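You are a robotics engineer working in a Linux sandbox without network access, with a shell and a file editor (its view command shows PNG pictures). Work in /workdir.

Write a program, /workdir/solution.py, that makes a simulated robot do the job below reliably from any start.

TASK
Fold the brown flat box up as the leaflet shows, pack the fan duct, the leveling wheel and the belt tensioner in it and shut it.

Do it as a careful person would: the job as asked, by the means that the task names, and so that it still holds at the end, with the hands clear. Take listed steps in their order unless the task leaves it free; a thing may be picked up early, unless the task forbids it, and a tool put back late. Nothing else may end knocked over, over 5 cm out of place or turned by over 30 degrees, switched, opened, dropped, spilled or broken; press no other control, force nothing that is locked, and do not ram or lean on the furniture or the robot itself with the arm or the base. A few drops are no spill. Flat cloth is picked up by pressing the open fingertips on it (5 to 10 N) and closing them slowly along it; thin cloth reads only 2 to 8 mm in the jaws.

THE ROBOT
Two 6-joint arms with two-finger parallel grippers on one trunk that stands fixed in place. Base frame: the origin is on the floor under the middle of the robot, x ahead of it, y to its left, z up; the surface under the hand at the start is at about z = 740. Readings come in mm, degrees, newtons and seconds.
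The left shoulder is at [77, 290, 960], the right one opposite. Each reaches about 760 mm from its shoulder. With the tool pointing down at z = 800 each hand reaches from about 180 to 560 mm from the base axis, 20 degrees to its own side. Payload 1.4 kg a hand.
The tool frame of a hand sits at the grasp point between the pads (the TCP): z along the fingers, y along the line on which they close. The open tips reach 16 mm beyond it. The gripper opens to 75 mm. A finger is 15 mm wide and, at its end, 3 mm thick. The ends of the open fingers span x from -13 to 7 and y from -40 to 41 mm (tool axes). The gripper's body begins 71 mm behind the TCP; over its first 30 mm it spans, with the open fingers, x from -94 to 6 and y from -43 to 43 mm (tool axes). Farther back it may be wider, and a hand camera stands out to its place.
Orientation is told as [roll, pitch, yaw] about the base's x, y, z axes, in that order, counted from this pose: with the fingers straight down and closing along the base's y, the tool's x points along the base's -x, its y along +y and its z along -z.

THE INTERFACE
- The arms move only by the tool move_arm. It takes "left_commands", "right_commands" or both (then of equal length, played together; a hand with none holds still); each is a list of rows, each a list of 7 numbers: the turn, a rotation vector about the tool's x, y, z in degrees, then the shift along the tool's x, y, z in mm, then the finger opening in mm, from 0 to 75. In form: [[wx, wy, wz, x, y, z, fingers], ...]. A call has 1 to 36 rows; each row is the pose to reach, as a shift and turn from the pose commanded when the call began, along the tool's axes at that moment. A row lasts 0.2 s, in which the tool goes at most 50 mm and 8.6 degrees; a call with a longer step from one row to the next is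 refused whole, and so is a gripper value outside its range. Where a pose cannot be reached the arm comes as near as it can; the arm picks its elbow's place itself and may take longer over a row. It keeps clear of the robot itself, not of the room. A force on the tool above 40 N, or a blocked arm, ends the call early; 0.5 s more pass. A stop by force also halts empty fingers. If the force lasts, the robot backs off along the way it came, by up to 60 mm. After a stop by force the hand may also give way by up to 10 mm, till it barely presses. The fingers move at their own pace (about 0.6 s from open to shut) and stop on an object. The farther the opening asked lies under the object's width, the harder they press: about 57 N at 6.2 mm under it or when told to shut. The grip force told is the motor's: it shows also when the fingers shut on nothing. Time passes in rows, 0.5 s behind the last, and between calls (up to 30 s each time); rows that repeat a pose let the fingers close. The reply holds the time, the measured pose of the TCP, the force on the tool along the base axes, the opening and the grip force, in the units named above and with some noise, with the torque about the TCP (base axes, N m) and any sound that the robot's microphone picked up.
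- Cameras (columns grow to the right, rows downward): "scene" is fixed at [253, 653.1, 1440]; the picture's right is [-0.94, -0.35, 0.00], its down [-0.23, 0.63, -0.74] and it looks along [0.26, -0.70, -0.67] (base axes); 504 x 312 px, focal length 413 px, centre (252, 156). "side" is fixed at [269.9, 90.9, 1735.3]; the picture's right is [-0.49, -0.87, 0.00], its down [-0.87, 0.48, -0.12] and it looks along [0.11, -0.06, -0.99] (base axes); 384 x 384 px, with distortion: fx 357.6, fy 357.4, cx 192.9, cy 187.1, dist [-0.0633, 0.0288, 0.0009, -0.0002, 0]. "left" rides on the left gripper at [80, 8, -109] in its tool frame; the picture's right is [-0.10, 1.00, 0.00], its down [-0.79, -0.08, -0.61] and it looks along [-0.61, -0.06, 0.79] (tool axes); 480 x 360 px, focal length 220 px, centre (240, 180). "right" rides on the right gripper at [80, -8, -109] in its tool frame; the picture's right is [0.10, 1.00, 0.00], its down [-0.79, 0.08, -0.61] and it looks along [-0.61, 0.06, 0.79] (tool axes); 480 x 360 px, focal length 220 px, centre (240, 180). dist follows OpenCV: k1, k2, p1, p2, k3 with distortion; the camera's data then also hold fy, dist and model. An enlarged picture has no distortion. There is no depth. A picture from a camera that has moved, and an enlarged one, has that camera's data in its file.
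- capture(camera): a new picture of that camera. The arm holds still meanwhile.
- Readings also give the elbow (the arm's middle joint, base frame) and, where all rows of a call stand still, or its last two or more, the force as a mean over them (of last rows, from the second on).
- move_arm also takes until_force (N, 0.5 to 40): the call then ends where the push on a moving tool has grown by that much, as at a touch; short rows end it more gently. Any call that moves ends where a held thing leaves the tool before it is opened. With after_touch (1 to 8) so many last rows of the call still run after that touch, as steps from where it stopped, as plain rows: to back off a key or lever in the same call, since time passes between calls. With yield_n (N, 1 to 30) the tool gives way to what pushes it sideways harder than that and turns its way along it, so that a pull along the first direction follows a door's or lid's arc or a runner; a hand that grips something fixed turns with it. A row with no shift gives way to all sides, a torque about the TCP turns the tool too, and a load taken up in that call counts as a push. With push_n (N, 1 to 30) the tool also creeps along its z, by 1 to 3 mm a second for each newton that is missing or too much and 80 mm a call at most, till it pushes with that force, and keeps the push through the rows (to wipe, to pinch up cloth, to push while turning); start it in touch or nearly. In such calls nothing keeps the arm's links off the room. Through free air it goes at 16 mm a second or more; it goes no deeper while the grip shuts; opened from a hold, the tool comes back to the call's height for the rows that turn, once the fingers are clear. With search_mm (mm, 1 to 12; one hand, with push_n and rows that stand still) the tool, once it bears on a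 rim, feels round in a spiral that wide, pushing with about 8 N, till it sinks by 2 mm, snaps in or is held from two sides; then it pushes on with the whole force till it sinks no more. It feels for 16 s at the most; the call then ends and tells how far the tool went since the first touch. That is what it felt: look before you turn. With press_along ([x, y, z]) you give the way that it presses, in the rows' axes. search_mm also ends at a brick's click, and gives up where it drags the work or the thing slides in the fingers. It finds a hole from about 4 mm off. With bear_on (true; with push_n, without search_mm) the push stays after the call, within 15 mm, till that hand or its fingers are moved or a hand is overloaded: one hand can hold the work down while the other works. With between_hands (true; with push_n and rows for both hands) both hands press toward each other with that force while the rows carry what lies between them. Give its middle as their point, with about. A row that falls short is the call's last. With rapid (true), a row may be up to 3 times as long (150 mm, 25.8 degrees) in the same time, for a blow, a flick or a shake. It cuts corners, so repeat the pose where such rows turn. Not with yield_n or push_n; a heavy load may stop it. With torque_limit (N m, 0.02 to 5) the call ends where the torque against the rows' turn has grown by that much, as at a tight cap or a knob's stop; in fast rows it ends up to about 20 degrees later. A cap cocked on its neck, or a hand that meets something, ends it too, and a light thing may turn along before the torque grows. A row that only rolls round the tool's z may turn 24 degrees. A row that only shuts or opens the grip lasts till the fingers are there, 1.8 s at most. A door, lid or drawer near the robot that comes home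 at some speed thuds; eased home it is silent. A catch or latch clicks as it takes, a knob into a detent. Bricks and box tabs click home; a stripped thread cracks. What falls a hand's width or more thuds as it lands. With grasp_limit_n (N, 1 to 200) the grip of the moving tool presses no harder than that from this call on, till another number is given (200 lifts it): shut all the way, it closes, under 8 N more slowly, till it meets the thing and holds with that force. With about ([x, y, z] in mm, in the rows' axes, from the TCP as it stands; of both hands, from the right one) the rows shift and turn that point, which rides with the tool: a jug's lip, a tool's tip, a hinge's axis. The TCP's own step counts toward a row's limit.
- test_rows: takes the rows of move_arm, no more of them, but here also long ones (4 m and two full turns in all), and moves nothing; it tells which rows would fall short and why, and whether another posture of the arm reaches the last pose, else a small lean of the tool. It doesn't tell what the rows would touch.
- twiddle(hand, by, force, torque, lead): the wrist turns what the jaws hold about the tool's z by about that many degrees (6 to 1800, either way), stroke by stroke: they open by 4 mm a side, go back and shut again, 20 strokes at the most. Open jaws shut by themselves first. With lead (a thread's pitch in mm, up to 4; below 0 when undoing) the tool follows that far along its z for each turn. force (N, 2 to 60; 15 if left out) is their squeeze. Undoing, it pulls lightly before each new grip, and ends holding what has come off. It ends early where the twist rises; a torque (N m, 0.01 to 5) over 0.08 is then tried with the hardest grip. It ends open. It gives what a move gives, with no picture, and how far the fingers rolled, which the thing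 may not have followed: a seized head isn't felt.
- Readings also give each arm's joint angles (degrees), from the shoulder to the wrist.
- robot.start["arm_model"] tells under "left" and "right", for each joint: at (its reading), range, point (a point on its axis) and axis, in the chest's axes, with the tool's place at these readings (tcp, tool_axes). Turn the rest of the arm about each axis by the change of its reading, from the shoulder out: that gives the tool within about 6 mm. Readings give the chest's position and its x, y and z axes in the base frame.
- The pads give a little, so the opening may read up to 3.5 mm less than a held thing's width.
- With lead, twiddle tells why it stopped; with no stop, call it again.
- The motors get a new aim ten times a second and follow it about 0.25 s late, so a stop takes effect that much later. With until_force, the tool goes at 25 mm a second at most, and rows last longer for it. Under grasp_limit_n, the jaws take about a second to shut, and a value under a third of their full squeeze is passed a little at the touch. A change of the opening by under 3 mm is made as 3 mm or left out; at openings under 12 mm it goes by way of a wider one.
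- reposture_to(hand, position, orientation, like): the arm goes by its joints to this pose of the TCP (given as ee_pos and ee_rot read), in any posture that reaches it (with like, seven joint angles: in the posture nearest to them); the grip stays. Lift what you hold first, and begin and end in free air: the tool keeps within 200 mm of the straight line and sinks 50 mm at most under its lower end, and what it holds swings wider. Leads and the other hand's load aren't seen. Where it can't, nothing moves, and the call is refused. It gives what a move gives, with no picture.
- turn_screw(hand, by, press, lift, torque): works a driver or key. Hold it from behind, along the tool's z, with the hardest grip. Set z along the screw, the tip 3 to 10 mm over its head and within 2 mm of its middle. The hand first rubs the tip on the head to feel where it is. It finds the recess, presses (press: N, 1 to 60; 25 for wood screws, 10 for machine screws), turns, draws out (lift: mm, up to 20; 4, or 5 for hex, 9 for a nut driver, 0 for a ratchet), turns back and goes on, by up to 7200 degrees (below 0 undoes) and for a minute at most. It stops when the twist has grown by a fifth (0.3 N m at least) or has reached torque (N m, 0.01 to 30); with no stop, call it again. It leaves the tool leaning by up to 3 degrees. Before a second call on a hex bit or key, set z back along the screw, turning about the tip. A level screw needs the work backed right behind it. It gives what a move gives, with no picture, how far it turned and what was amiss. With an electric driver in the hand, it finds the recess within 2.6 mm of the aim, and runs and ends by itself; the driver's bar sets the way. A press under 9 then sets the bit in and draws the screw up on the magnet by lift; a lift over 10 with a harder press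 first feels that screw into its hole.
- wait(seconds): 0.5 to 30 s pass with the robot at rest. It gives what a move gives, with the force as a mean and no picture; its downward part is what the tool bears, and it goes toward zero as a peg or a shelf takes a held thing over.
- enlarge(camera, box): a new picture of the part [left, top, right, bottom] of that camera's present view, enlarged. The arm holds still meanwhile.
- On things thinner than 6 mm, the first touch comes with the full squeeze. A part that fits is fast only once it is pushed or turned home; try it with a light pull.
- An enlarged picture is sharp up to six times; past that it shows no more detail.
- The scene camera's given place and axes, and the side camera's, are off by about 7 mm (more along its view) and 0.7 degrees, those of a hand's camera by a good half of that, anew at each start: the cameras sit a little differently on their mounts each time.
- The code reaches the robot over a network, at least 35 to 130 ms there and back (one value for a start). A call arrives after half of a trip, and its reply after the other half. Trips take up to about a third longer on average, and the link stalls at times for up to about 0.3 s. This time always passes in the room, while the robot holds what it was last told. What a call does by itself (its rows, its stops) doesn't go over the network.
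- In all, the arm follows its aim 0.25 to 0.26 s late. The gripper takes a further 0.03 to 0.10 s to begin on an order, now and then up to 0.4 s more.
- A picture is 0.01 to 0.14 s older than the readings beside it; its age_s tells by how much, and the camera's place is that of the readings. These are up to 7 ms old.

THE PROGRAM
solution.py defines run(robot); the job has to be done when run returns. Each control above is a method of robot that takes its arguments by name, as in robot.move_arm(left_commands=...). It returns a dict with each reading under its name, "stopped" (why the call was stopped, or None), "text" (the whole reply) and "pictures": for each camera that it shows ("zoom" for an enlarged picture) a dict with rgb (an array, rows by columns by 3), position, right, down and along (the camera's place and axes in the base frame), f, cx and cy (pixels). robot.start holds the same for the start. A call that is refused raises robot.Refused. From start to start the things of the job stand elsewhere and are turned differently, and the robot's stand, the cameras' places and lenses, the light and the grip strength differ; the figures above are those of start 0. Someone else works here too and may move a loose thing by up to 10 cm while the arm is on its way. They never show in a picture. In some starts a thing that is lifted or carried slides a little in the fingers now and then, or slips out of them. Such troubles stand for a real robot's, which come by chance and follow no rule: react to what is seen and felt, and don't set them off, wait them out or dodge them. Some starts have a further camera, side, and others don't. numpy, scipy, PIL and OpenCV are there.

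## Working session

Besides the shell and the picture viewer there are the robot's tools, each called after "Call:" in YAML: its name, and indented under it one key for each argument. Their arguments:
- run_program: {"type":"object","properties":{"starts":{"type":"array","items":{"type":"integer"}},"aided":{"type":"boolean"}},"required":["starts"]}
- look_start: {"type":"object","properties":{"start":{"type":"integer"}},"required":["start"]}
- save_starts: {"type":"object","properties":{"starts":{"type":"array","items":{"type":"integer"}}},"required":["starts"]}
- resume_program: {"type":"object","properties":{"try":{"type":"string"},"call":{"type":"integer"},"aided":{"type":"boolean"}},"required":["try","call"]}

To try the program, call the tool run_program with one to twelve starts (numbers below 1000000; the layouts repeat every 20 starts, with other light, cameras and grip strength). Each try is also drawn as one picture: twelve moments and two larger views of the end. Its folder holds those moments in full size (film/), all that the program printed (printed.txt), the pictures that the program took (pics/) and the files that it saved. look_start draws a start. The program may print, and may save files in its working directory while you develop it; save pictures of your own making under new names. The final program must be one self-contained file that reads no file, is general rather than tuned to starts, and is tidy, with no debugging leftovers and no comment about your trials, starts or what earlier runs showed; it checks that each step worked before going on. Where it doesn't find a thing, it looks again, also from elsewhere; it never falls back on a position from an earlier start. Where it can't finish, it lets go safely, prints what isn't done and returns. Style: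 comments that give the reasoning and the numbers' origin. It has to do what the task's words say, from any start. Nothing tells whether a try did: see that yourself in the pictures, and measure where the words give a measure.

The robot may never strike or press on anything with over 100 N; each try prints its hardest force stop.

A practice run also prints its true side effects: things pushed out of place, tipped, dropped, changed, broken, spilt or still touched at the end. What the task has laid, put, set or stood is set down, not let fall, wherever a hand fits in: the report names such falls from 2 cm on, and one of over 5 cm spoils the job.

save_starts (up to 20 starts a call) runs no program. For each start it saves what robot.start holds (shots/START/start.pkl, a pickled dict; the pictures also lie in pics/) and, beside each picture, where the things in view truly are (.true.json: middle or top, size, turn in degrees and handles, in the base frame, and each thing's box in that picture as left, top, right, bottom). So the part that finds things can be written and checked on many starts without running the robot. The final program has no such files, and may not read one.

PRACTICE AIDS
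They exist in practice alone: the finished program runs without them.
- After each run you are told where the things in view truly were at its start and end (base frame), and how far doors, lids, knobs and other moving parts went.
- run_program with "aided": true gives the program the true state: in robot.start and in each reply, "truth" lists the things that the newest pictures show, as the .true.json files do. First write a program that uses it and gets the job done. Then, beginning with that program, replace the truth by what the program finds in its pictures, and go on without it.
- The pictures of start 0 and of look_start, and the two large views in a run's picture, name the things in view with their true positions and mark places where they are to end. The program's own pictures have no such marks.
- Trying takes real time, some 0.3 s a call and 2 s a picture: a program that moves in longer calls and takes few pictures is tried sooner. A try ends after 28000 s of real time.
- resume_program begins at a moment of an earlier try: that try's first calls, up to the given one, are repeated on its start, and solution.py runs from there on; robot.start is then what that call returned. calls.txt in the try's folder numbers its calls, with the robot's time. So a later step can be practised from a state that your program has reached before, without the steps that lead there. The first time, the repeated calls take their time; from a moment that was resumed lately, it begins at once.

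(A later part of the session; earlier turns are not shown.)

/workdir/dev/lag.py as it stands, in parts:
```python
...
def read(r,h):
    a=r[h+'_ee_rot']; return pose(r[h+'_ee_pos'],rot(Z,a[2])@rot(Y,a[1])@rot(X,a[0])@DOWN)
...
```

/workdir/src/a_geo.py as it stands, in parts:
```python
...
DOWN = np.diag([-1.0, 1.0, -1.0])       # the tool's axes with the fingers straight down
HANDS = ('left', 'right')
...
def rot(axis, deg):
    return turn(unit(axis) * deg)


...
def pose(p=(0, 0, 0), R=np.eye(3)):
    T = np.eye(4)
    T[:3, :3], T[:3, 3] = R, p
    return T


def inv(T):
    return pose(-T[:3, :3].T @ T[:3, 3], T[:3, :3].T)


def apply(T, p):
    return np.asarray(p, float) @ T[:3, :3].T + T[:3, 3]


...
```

View /workdir/v/a.png

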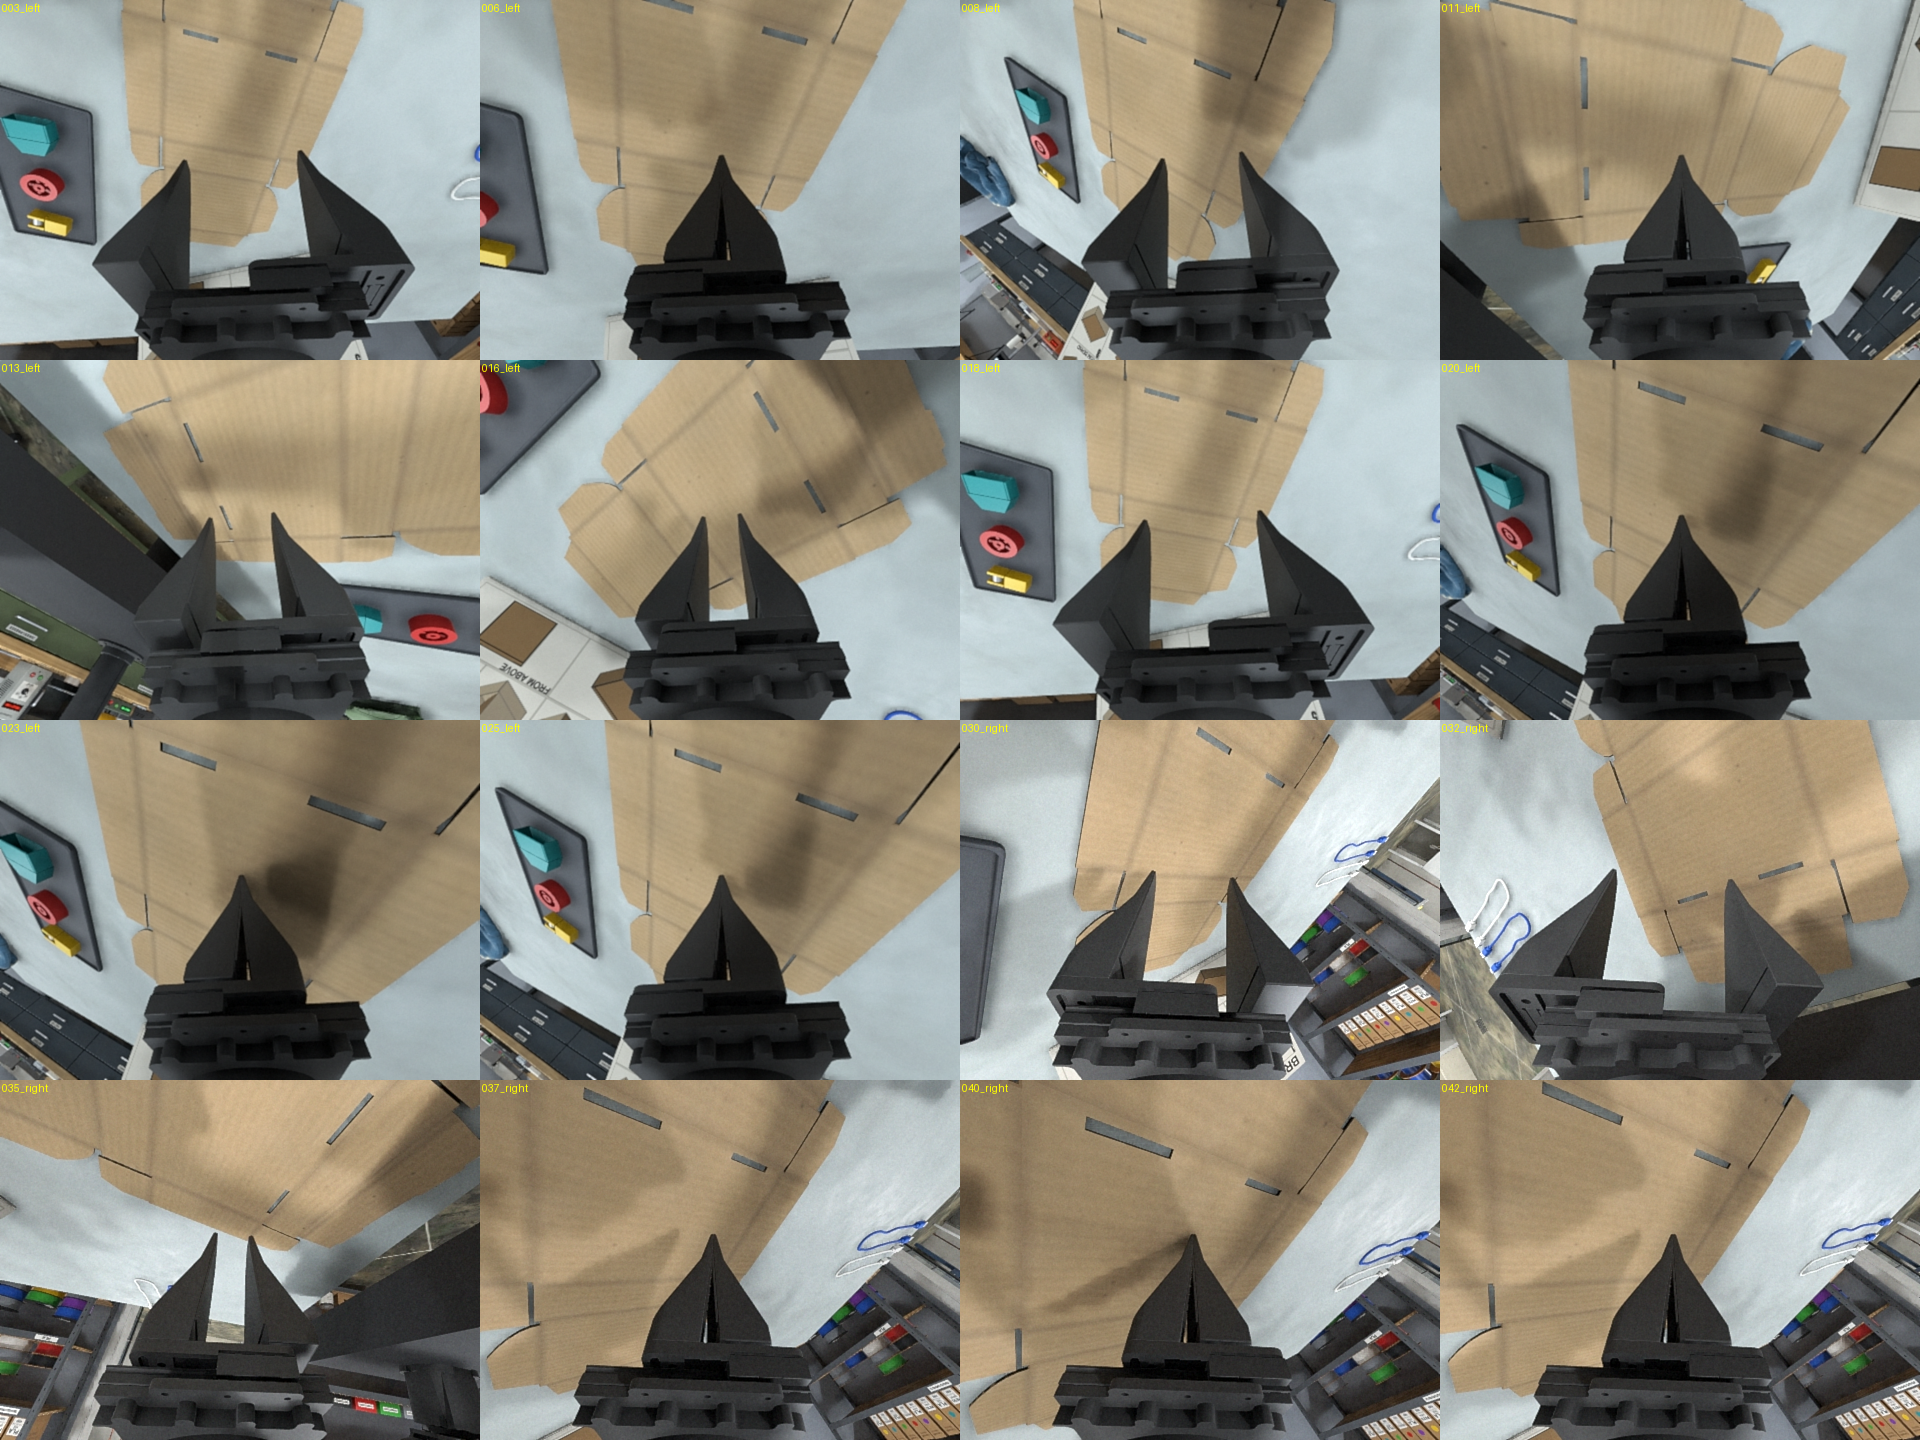

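View /workdir/v/b.png

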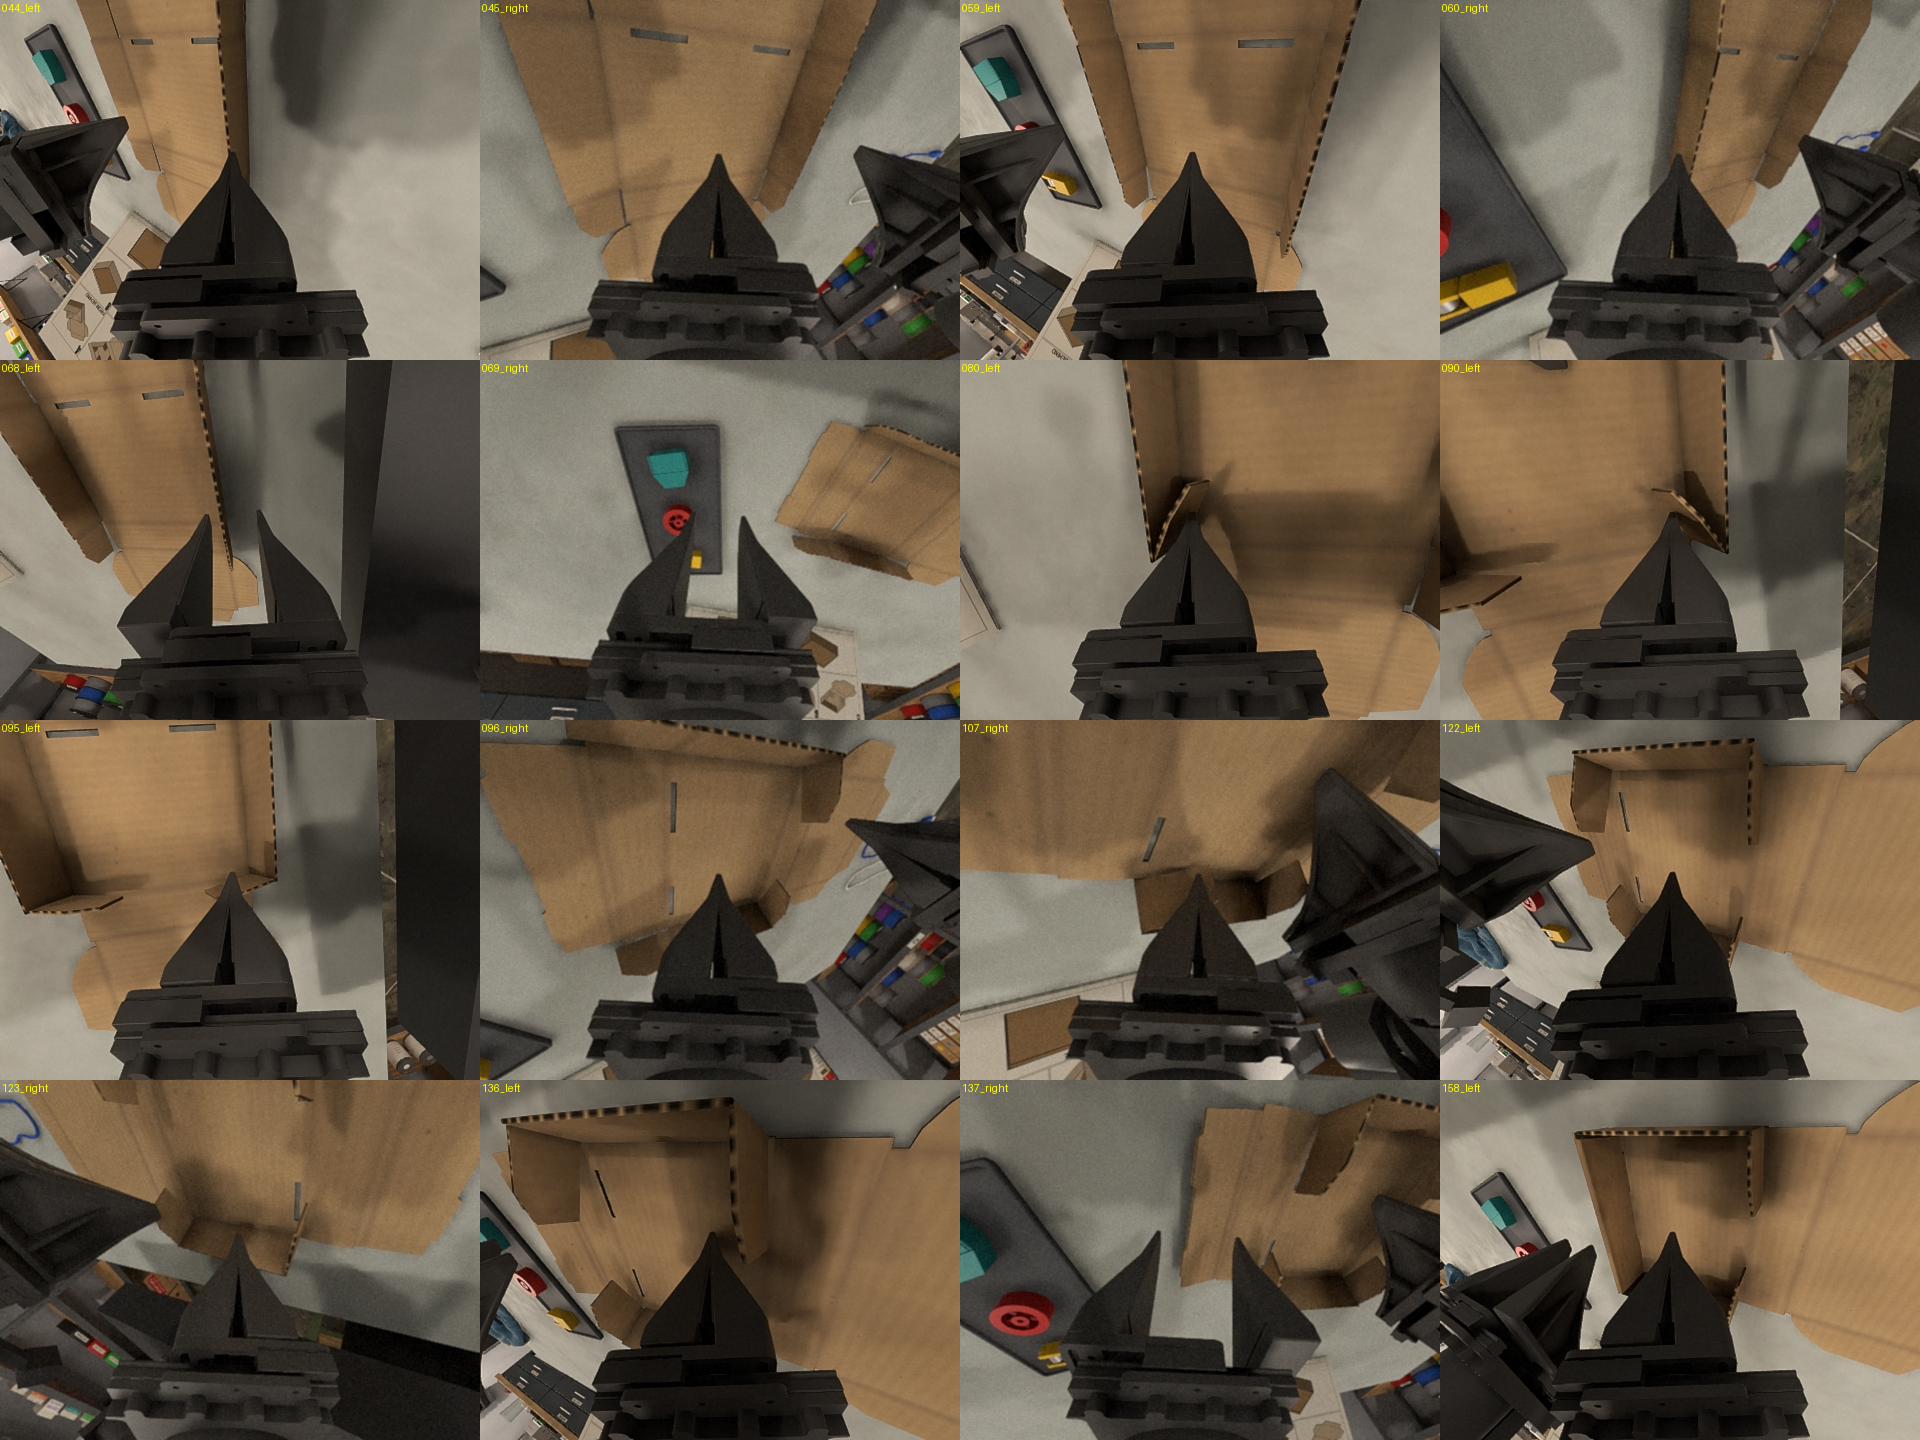

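```bash
cd /workdir; cat > dev/c1.py <<'EOF'
exec(open('/workdir/dev/plan.py').read())
import json
def proj(c,P):
    D=np.asarray(P,float)-c['position']; d=D@c['along']
    return np.stack([c['cx']-.5+c['f']*(D@c['right'])/d,c['cy']-.5+c['f']*(D@c['down'])/d],-1)
for s in range(20):
    S=pickle.load(open(f'shots/{s}/start.pkl','rb')); o='%2d'%s
    for h in HANDS:
        c=S['pictures'][h]; r=S[h+'_ee_rot']; T=pose(S[h+'_ee_pos'],rot(Z,r[2])@rot(Y,r[1])@rot(X,r[0])@DOWN)
        cp=apply(inv(T),c['position']); al=T[:3,:3].T@c['along']; ri=T[:3,:3].T@c['right']
        L=np.log(cv2.GaussianBlur(c['rgb'].astype(np.float32),(0,0),1)+6); b=(L[...,0]-L[...,2])[:230]; g=(L[...,0]-L[...,1])[:230]; lum=np.exp(L[...,1])[:230]
        m=lum>np.percentile(lum,50); t=np.median(b[m&(b<np.percentile(b[m],20)+0.15)]); tm=m&(abs(b-t)<0.06); cm=(b>t+0.3)&(lum>50)
        o+=' | %s f%.0f c%.0f,%.0f cam %s al %s tab b%.2f g%.2f L%3.0f card db%.2f dg%.2f L%3.0f grip %2.0f'%(h[0],c['f'],c['cx'],c['cy'],cp.round(),(al*100).round(),t,np.median(g[tm]),np.median(lum[tm]),np.median(b[cm])-t,np.median(g[cm])-np.median(g[tm]),np.median(lum[cm]),np.exp(np.median(L[310:340,200:280,1])))
    print(o)
print(c.keys(), [k for k in S['pictures']['scene']])
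EOF
python3 dev/c1.py 2>&1 | cut -c1-260
```

```text
 0 | l f220 c240,180 cam [  80.    8. -109.] al [-61.  -6.  79.] tab b0.13 g0.04 L160 card db0.47 dg0.21 L119 grip 35 | r f220 c240,180 cam [  80.   -8. -110.] al [-61.   6.  79.] tab b0.11 g0.02 L161 card db0.46 dg0.20 L128 grip 43
 1 | l f220 c240,180 cam [  80.    8. -109.] al [-61.  -6.  79.] tab b-0.09 g-0.08 L209 card db0.43 dg0.19 L164 grip 34 | r f220 c240,180 cam [  80.   -8. -110.] al [-61.   6.  79.] tab b-0.05 g-0.05 L194 card db0.64 dg0.25 L124 grip 52
 2 | l f220 c240,180 cam [  80.    8. -110.] al [-61.  -6.  79.] tab b-0.00 g-0.04 L175 card db0.45 dg0.19 L140 grip 31 | r f220 c240,180 cam [  80.   -8. -110.] al [-61.   6.  79.] tab b0.04 g-0.01 L171 card db0.56 dg0.21 L132 grip 34
 3 | l f220 c240,180 cam [  81.    8. -109.] al [-61.  -6.  79.] tab b0.10 g0.03 L190 card db0.46 dg0.19 L142 grip 47 | r f220 c240,180 cam [  80.   -7. -110.] al [-61.   6.  79.] tab b0.06 g-0.01 L186 card db0.45 dg0.19 L148 grip 47
 4 | l f220 c240,180 cam [  80.    8. -110.] al [-61.  -6.  79.] tab b-0.07 g-0.04 L200 card db0.44 dg0.19 L152 grip 31 | r f220 c240,180 cam [  80.   -8. -110.] al [-61.   6.  79.] tab b-0.03 g-0.04 L194 card db0.43 dg0.19 L159 grip 41
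 5 | l f220 c240,180 cam [  80.    8. -109.] al [-61.  -6.  79.] tab b0.06 g0.01 L205 card db0.43 dg0.19 L161 grip 30 | r f220 c240,180 cam [  80.   -8. -110.] al [-61.   6.  79.] tab b0.04 g0.00 L178 card db0.43 dg0.19 L147 grip 50
 6 | l f220 c240,180 cam [  80.    8. -109.] al [-61.  -6.  79.] tab b0.02 g-0.01 L181 card db0.45 dg0.19 L136 grip 38 | r f220 c240,180 cam [  80.   -8. -110.] al [-61.   6.  79.] tab b0.03 g0.00 L161 card db0.45 dg0.19 L126 grip 48
 7 | l f220 c240,180 cam [  80.    9. -109.] al [-61.  -6.  79.] tab b-0.02 g-0.05 L159 card db0.46 dg0.19 L117 grip 33 | r f220 c240,180 cam [  80.   -8. -110.] al [-61.   6.  79.] tab b0.12 g0.03 L177 card db0.46 dg0.20 L124 grip 47
 8 | l f220 c240,180 cam [  80.    8. -109.] al [-61.  -6.  79.] tab b-0.01 g-0.04 L172 card db0.45 dg0.19 L124 grip 31 | r f220 c240,180 cam [  80.   -7. -110.] al [-61.   6.  79.] tab b0.02 g-0.01 L183 card db0.73 dg0.25 L116 grip 48
 9 | l f220 c240,180 cam [  80.    8. -109.] al [-61.  -6.  79.] tab b-0.01 g-0.03 L176 card db0.45 dg0.19 L139 grip 41 | r f220 c240,180 cam [  80.   -8. -110.] al [-61.   6.  79.] tab b0.01 g-0.02 L169 card db0.45 dg0.19 L138 grip 36
10 | l f220 c240,180 cam [  80.    9. -109.] al [-61.  -6.  79.] tab b-0.05 g-0.04 L161 card db0.46 dg0.20 L121 grip 28 | r f220 c240,180 cam [  80.   -8. -110.] al [-61.   6.  79.] tab b-0.08 g-0.05 L146 card db0.45 dg0.20 L108 grip 40
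11 | l f220 c240,180 cam [  81.    8. -109.] al [-61.  -6.  79.] tab b0.09 g0.03 L179 card db0.46 dg0.19 L132 grip 26 | r f220 c240,180 cam [  80.   -8. -110.] al [-61.   6.  79.] tab b0.16 g0.07 L159 card db0.46 dg0.20 L126 grip 45
12 | l f220 c240,180 cam [  81.    7. -109.] al [-61.  -6.  79.] tab b0.03 g-0.02 L196 card db0.45 dg0.19 L154 grip 31 | r f220 c240,180 cam [  80.   -8. -110.] al [-61.   6.  79.] tab b0.01 g-0.03 L190 card db0.44 dg0.19 L153 grip 43
13 | l f220 c240,180 cam [  80.    7. -109.] al [-61.  -6.  79.] tab b0.14 g0.04 L188 card db0.46 dg0.20 L141 grip 31 | r f220 c240,180 cam [  80.   -8. -110.] al [-61.   6.  79.] tab b0.13 g0.04 L204 card db0.46 dg0.20 L166 grip 60
14 | l f220 c240,180 cam [  80.    7. -109.] al [-61.  -6.  79.] tab b0.13 g0.05 L167 card db0.46 dg0.20 L123 grip 44 | r f220 c240,180 cam [  80.   -8. -110.] al [-61.   6.  79.] tab b0.13 g0.03 L172 card db0.45 dg0.19 L141 grip 44
15 | l f220 c240,180 cam [  80.    8. -109.] al [-61.  -6.  79.] tab b0.12 g0.04 L195 card db0.44 dg0.19 L149 grip 27 | r f220 c240,180 cam [  80.   -8. -110.] al [-61.   6.  79.] tab b0.04 g0.00 L184 card db0.44 dg0.19 L149 grip 52
16 | l f220 c240,180 cam [  80.    8. -109.] al [-61.  -6.  79.] tab b0.08 g0.03 L212 card db0.43 dg0.18 L163 grip 33 | r f220 c240,180 cam [  80.   -8. -110.] al [-61.   6.  79.] tab b0.03 g-0.01 L213 card db0.43 dg0.19 L158 grip 48
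17 | l f220 c240,180 cam [  81.    7. -109.] al [-61.  -6.  79.] tab b0.08 g0.01 L204 card db0.45 dg0.20 L142 grip 34 | r f220 c240,180 cam [  81.   -8. -110.] al [-61.   6.  79.] tab b0.03 g-0.02 L150 card db0.55 dg0.32 L104 grip 40
18 | l f220 c240,180 cam [  80.    8. -109.] al [-61.  -6.  79.] tab b0.06 g0.03 L155 card db0.46 dg0.20 L120 grip 33 | r f220 c240,180 cam [  80.   -8. -109.] al [-61.   6.  79.] tab b-0.03 g-0.02 L172 card db0.50 dg0.20 L123 grip 38
19 | l f220 c240,180 cam [  80.    8. -109.] al [-61.  -6.  79.] tab b0.09 g-0.00 L163 card db0.46 dg0.20 L124 grip 26 | r f220 c240,180 cam [  80.   -8. -110.] al [-61.   6.  79.] tab b0.10 g-0.01 L155 card db0.47 dg0.20 L115 grip 44
dict_keys(['position', 'right', 'down', 'along', 'f', 'cx', 'cy', 'age_s', 'rgb']) ['position', 'right', 'down', 'along', 'f', 'cx', 'cy', 'age_s', 'rgb']
```

```bash
cd /workdir; cat > dev/c2.py <<'EOF'
exec(open('/workdir/dev/plan.py').read())
def proj(c,P):
    D=np.asarray(P,float)-c['position']; d=D@c['along']
    return np.stack([c['cx']-.5+c['f']*(D@c['right'])/d,c['cy']-.5+c['f']*(D@c['down'])/d],-1)
tiles=[]
for s in range(20):
    S=pickle.load(open(f'shots/{s}/start.pkl','rb'))
    for h in HANDS:
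        c=S['pictures'][h]; r=S[h+'_ee_rot']; T=pose(S[h+'_ee_pos'],rot(Z,r[2])@rot(Y,r[1])@rot(X,r[0])@DOWN)
        im=cv2.resize(c['rgb'][120:220,140:340],None,fx=2,fy=2,interpolation=cv2.INTER_CUBIC)
        for sg in (1,-1):
            u=proj(c,apply(T,[6,sg*38.6,15.5])); cv2.circle(im,tuple(((u-[140,120]+.5)*2).astype(int)),2,(255,0,0),-1)
        if s<12: tiles.append(im)
cv2.imwrite('v/a.png',np.vstack([np.hstack(tiles[i:i+4]) for i in range(0,24,4)])[...,::-1])
EOF
python3 dev/c2.py
```

```text
(no output)
```

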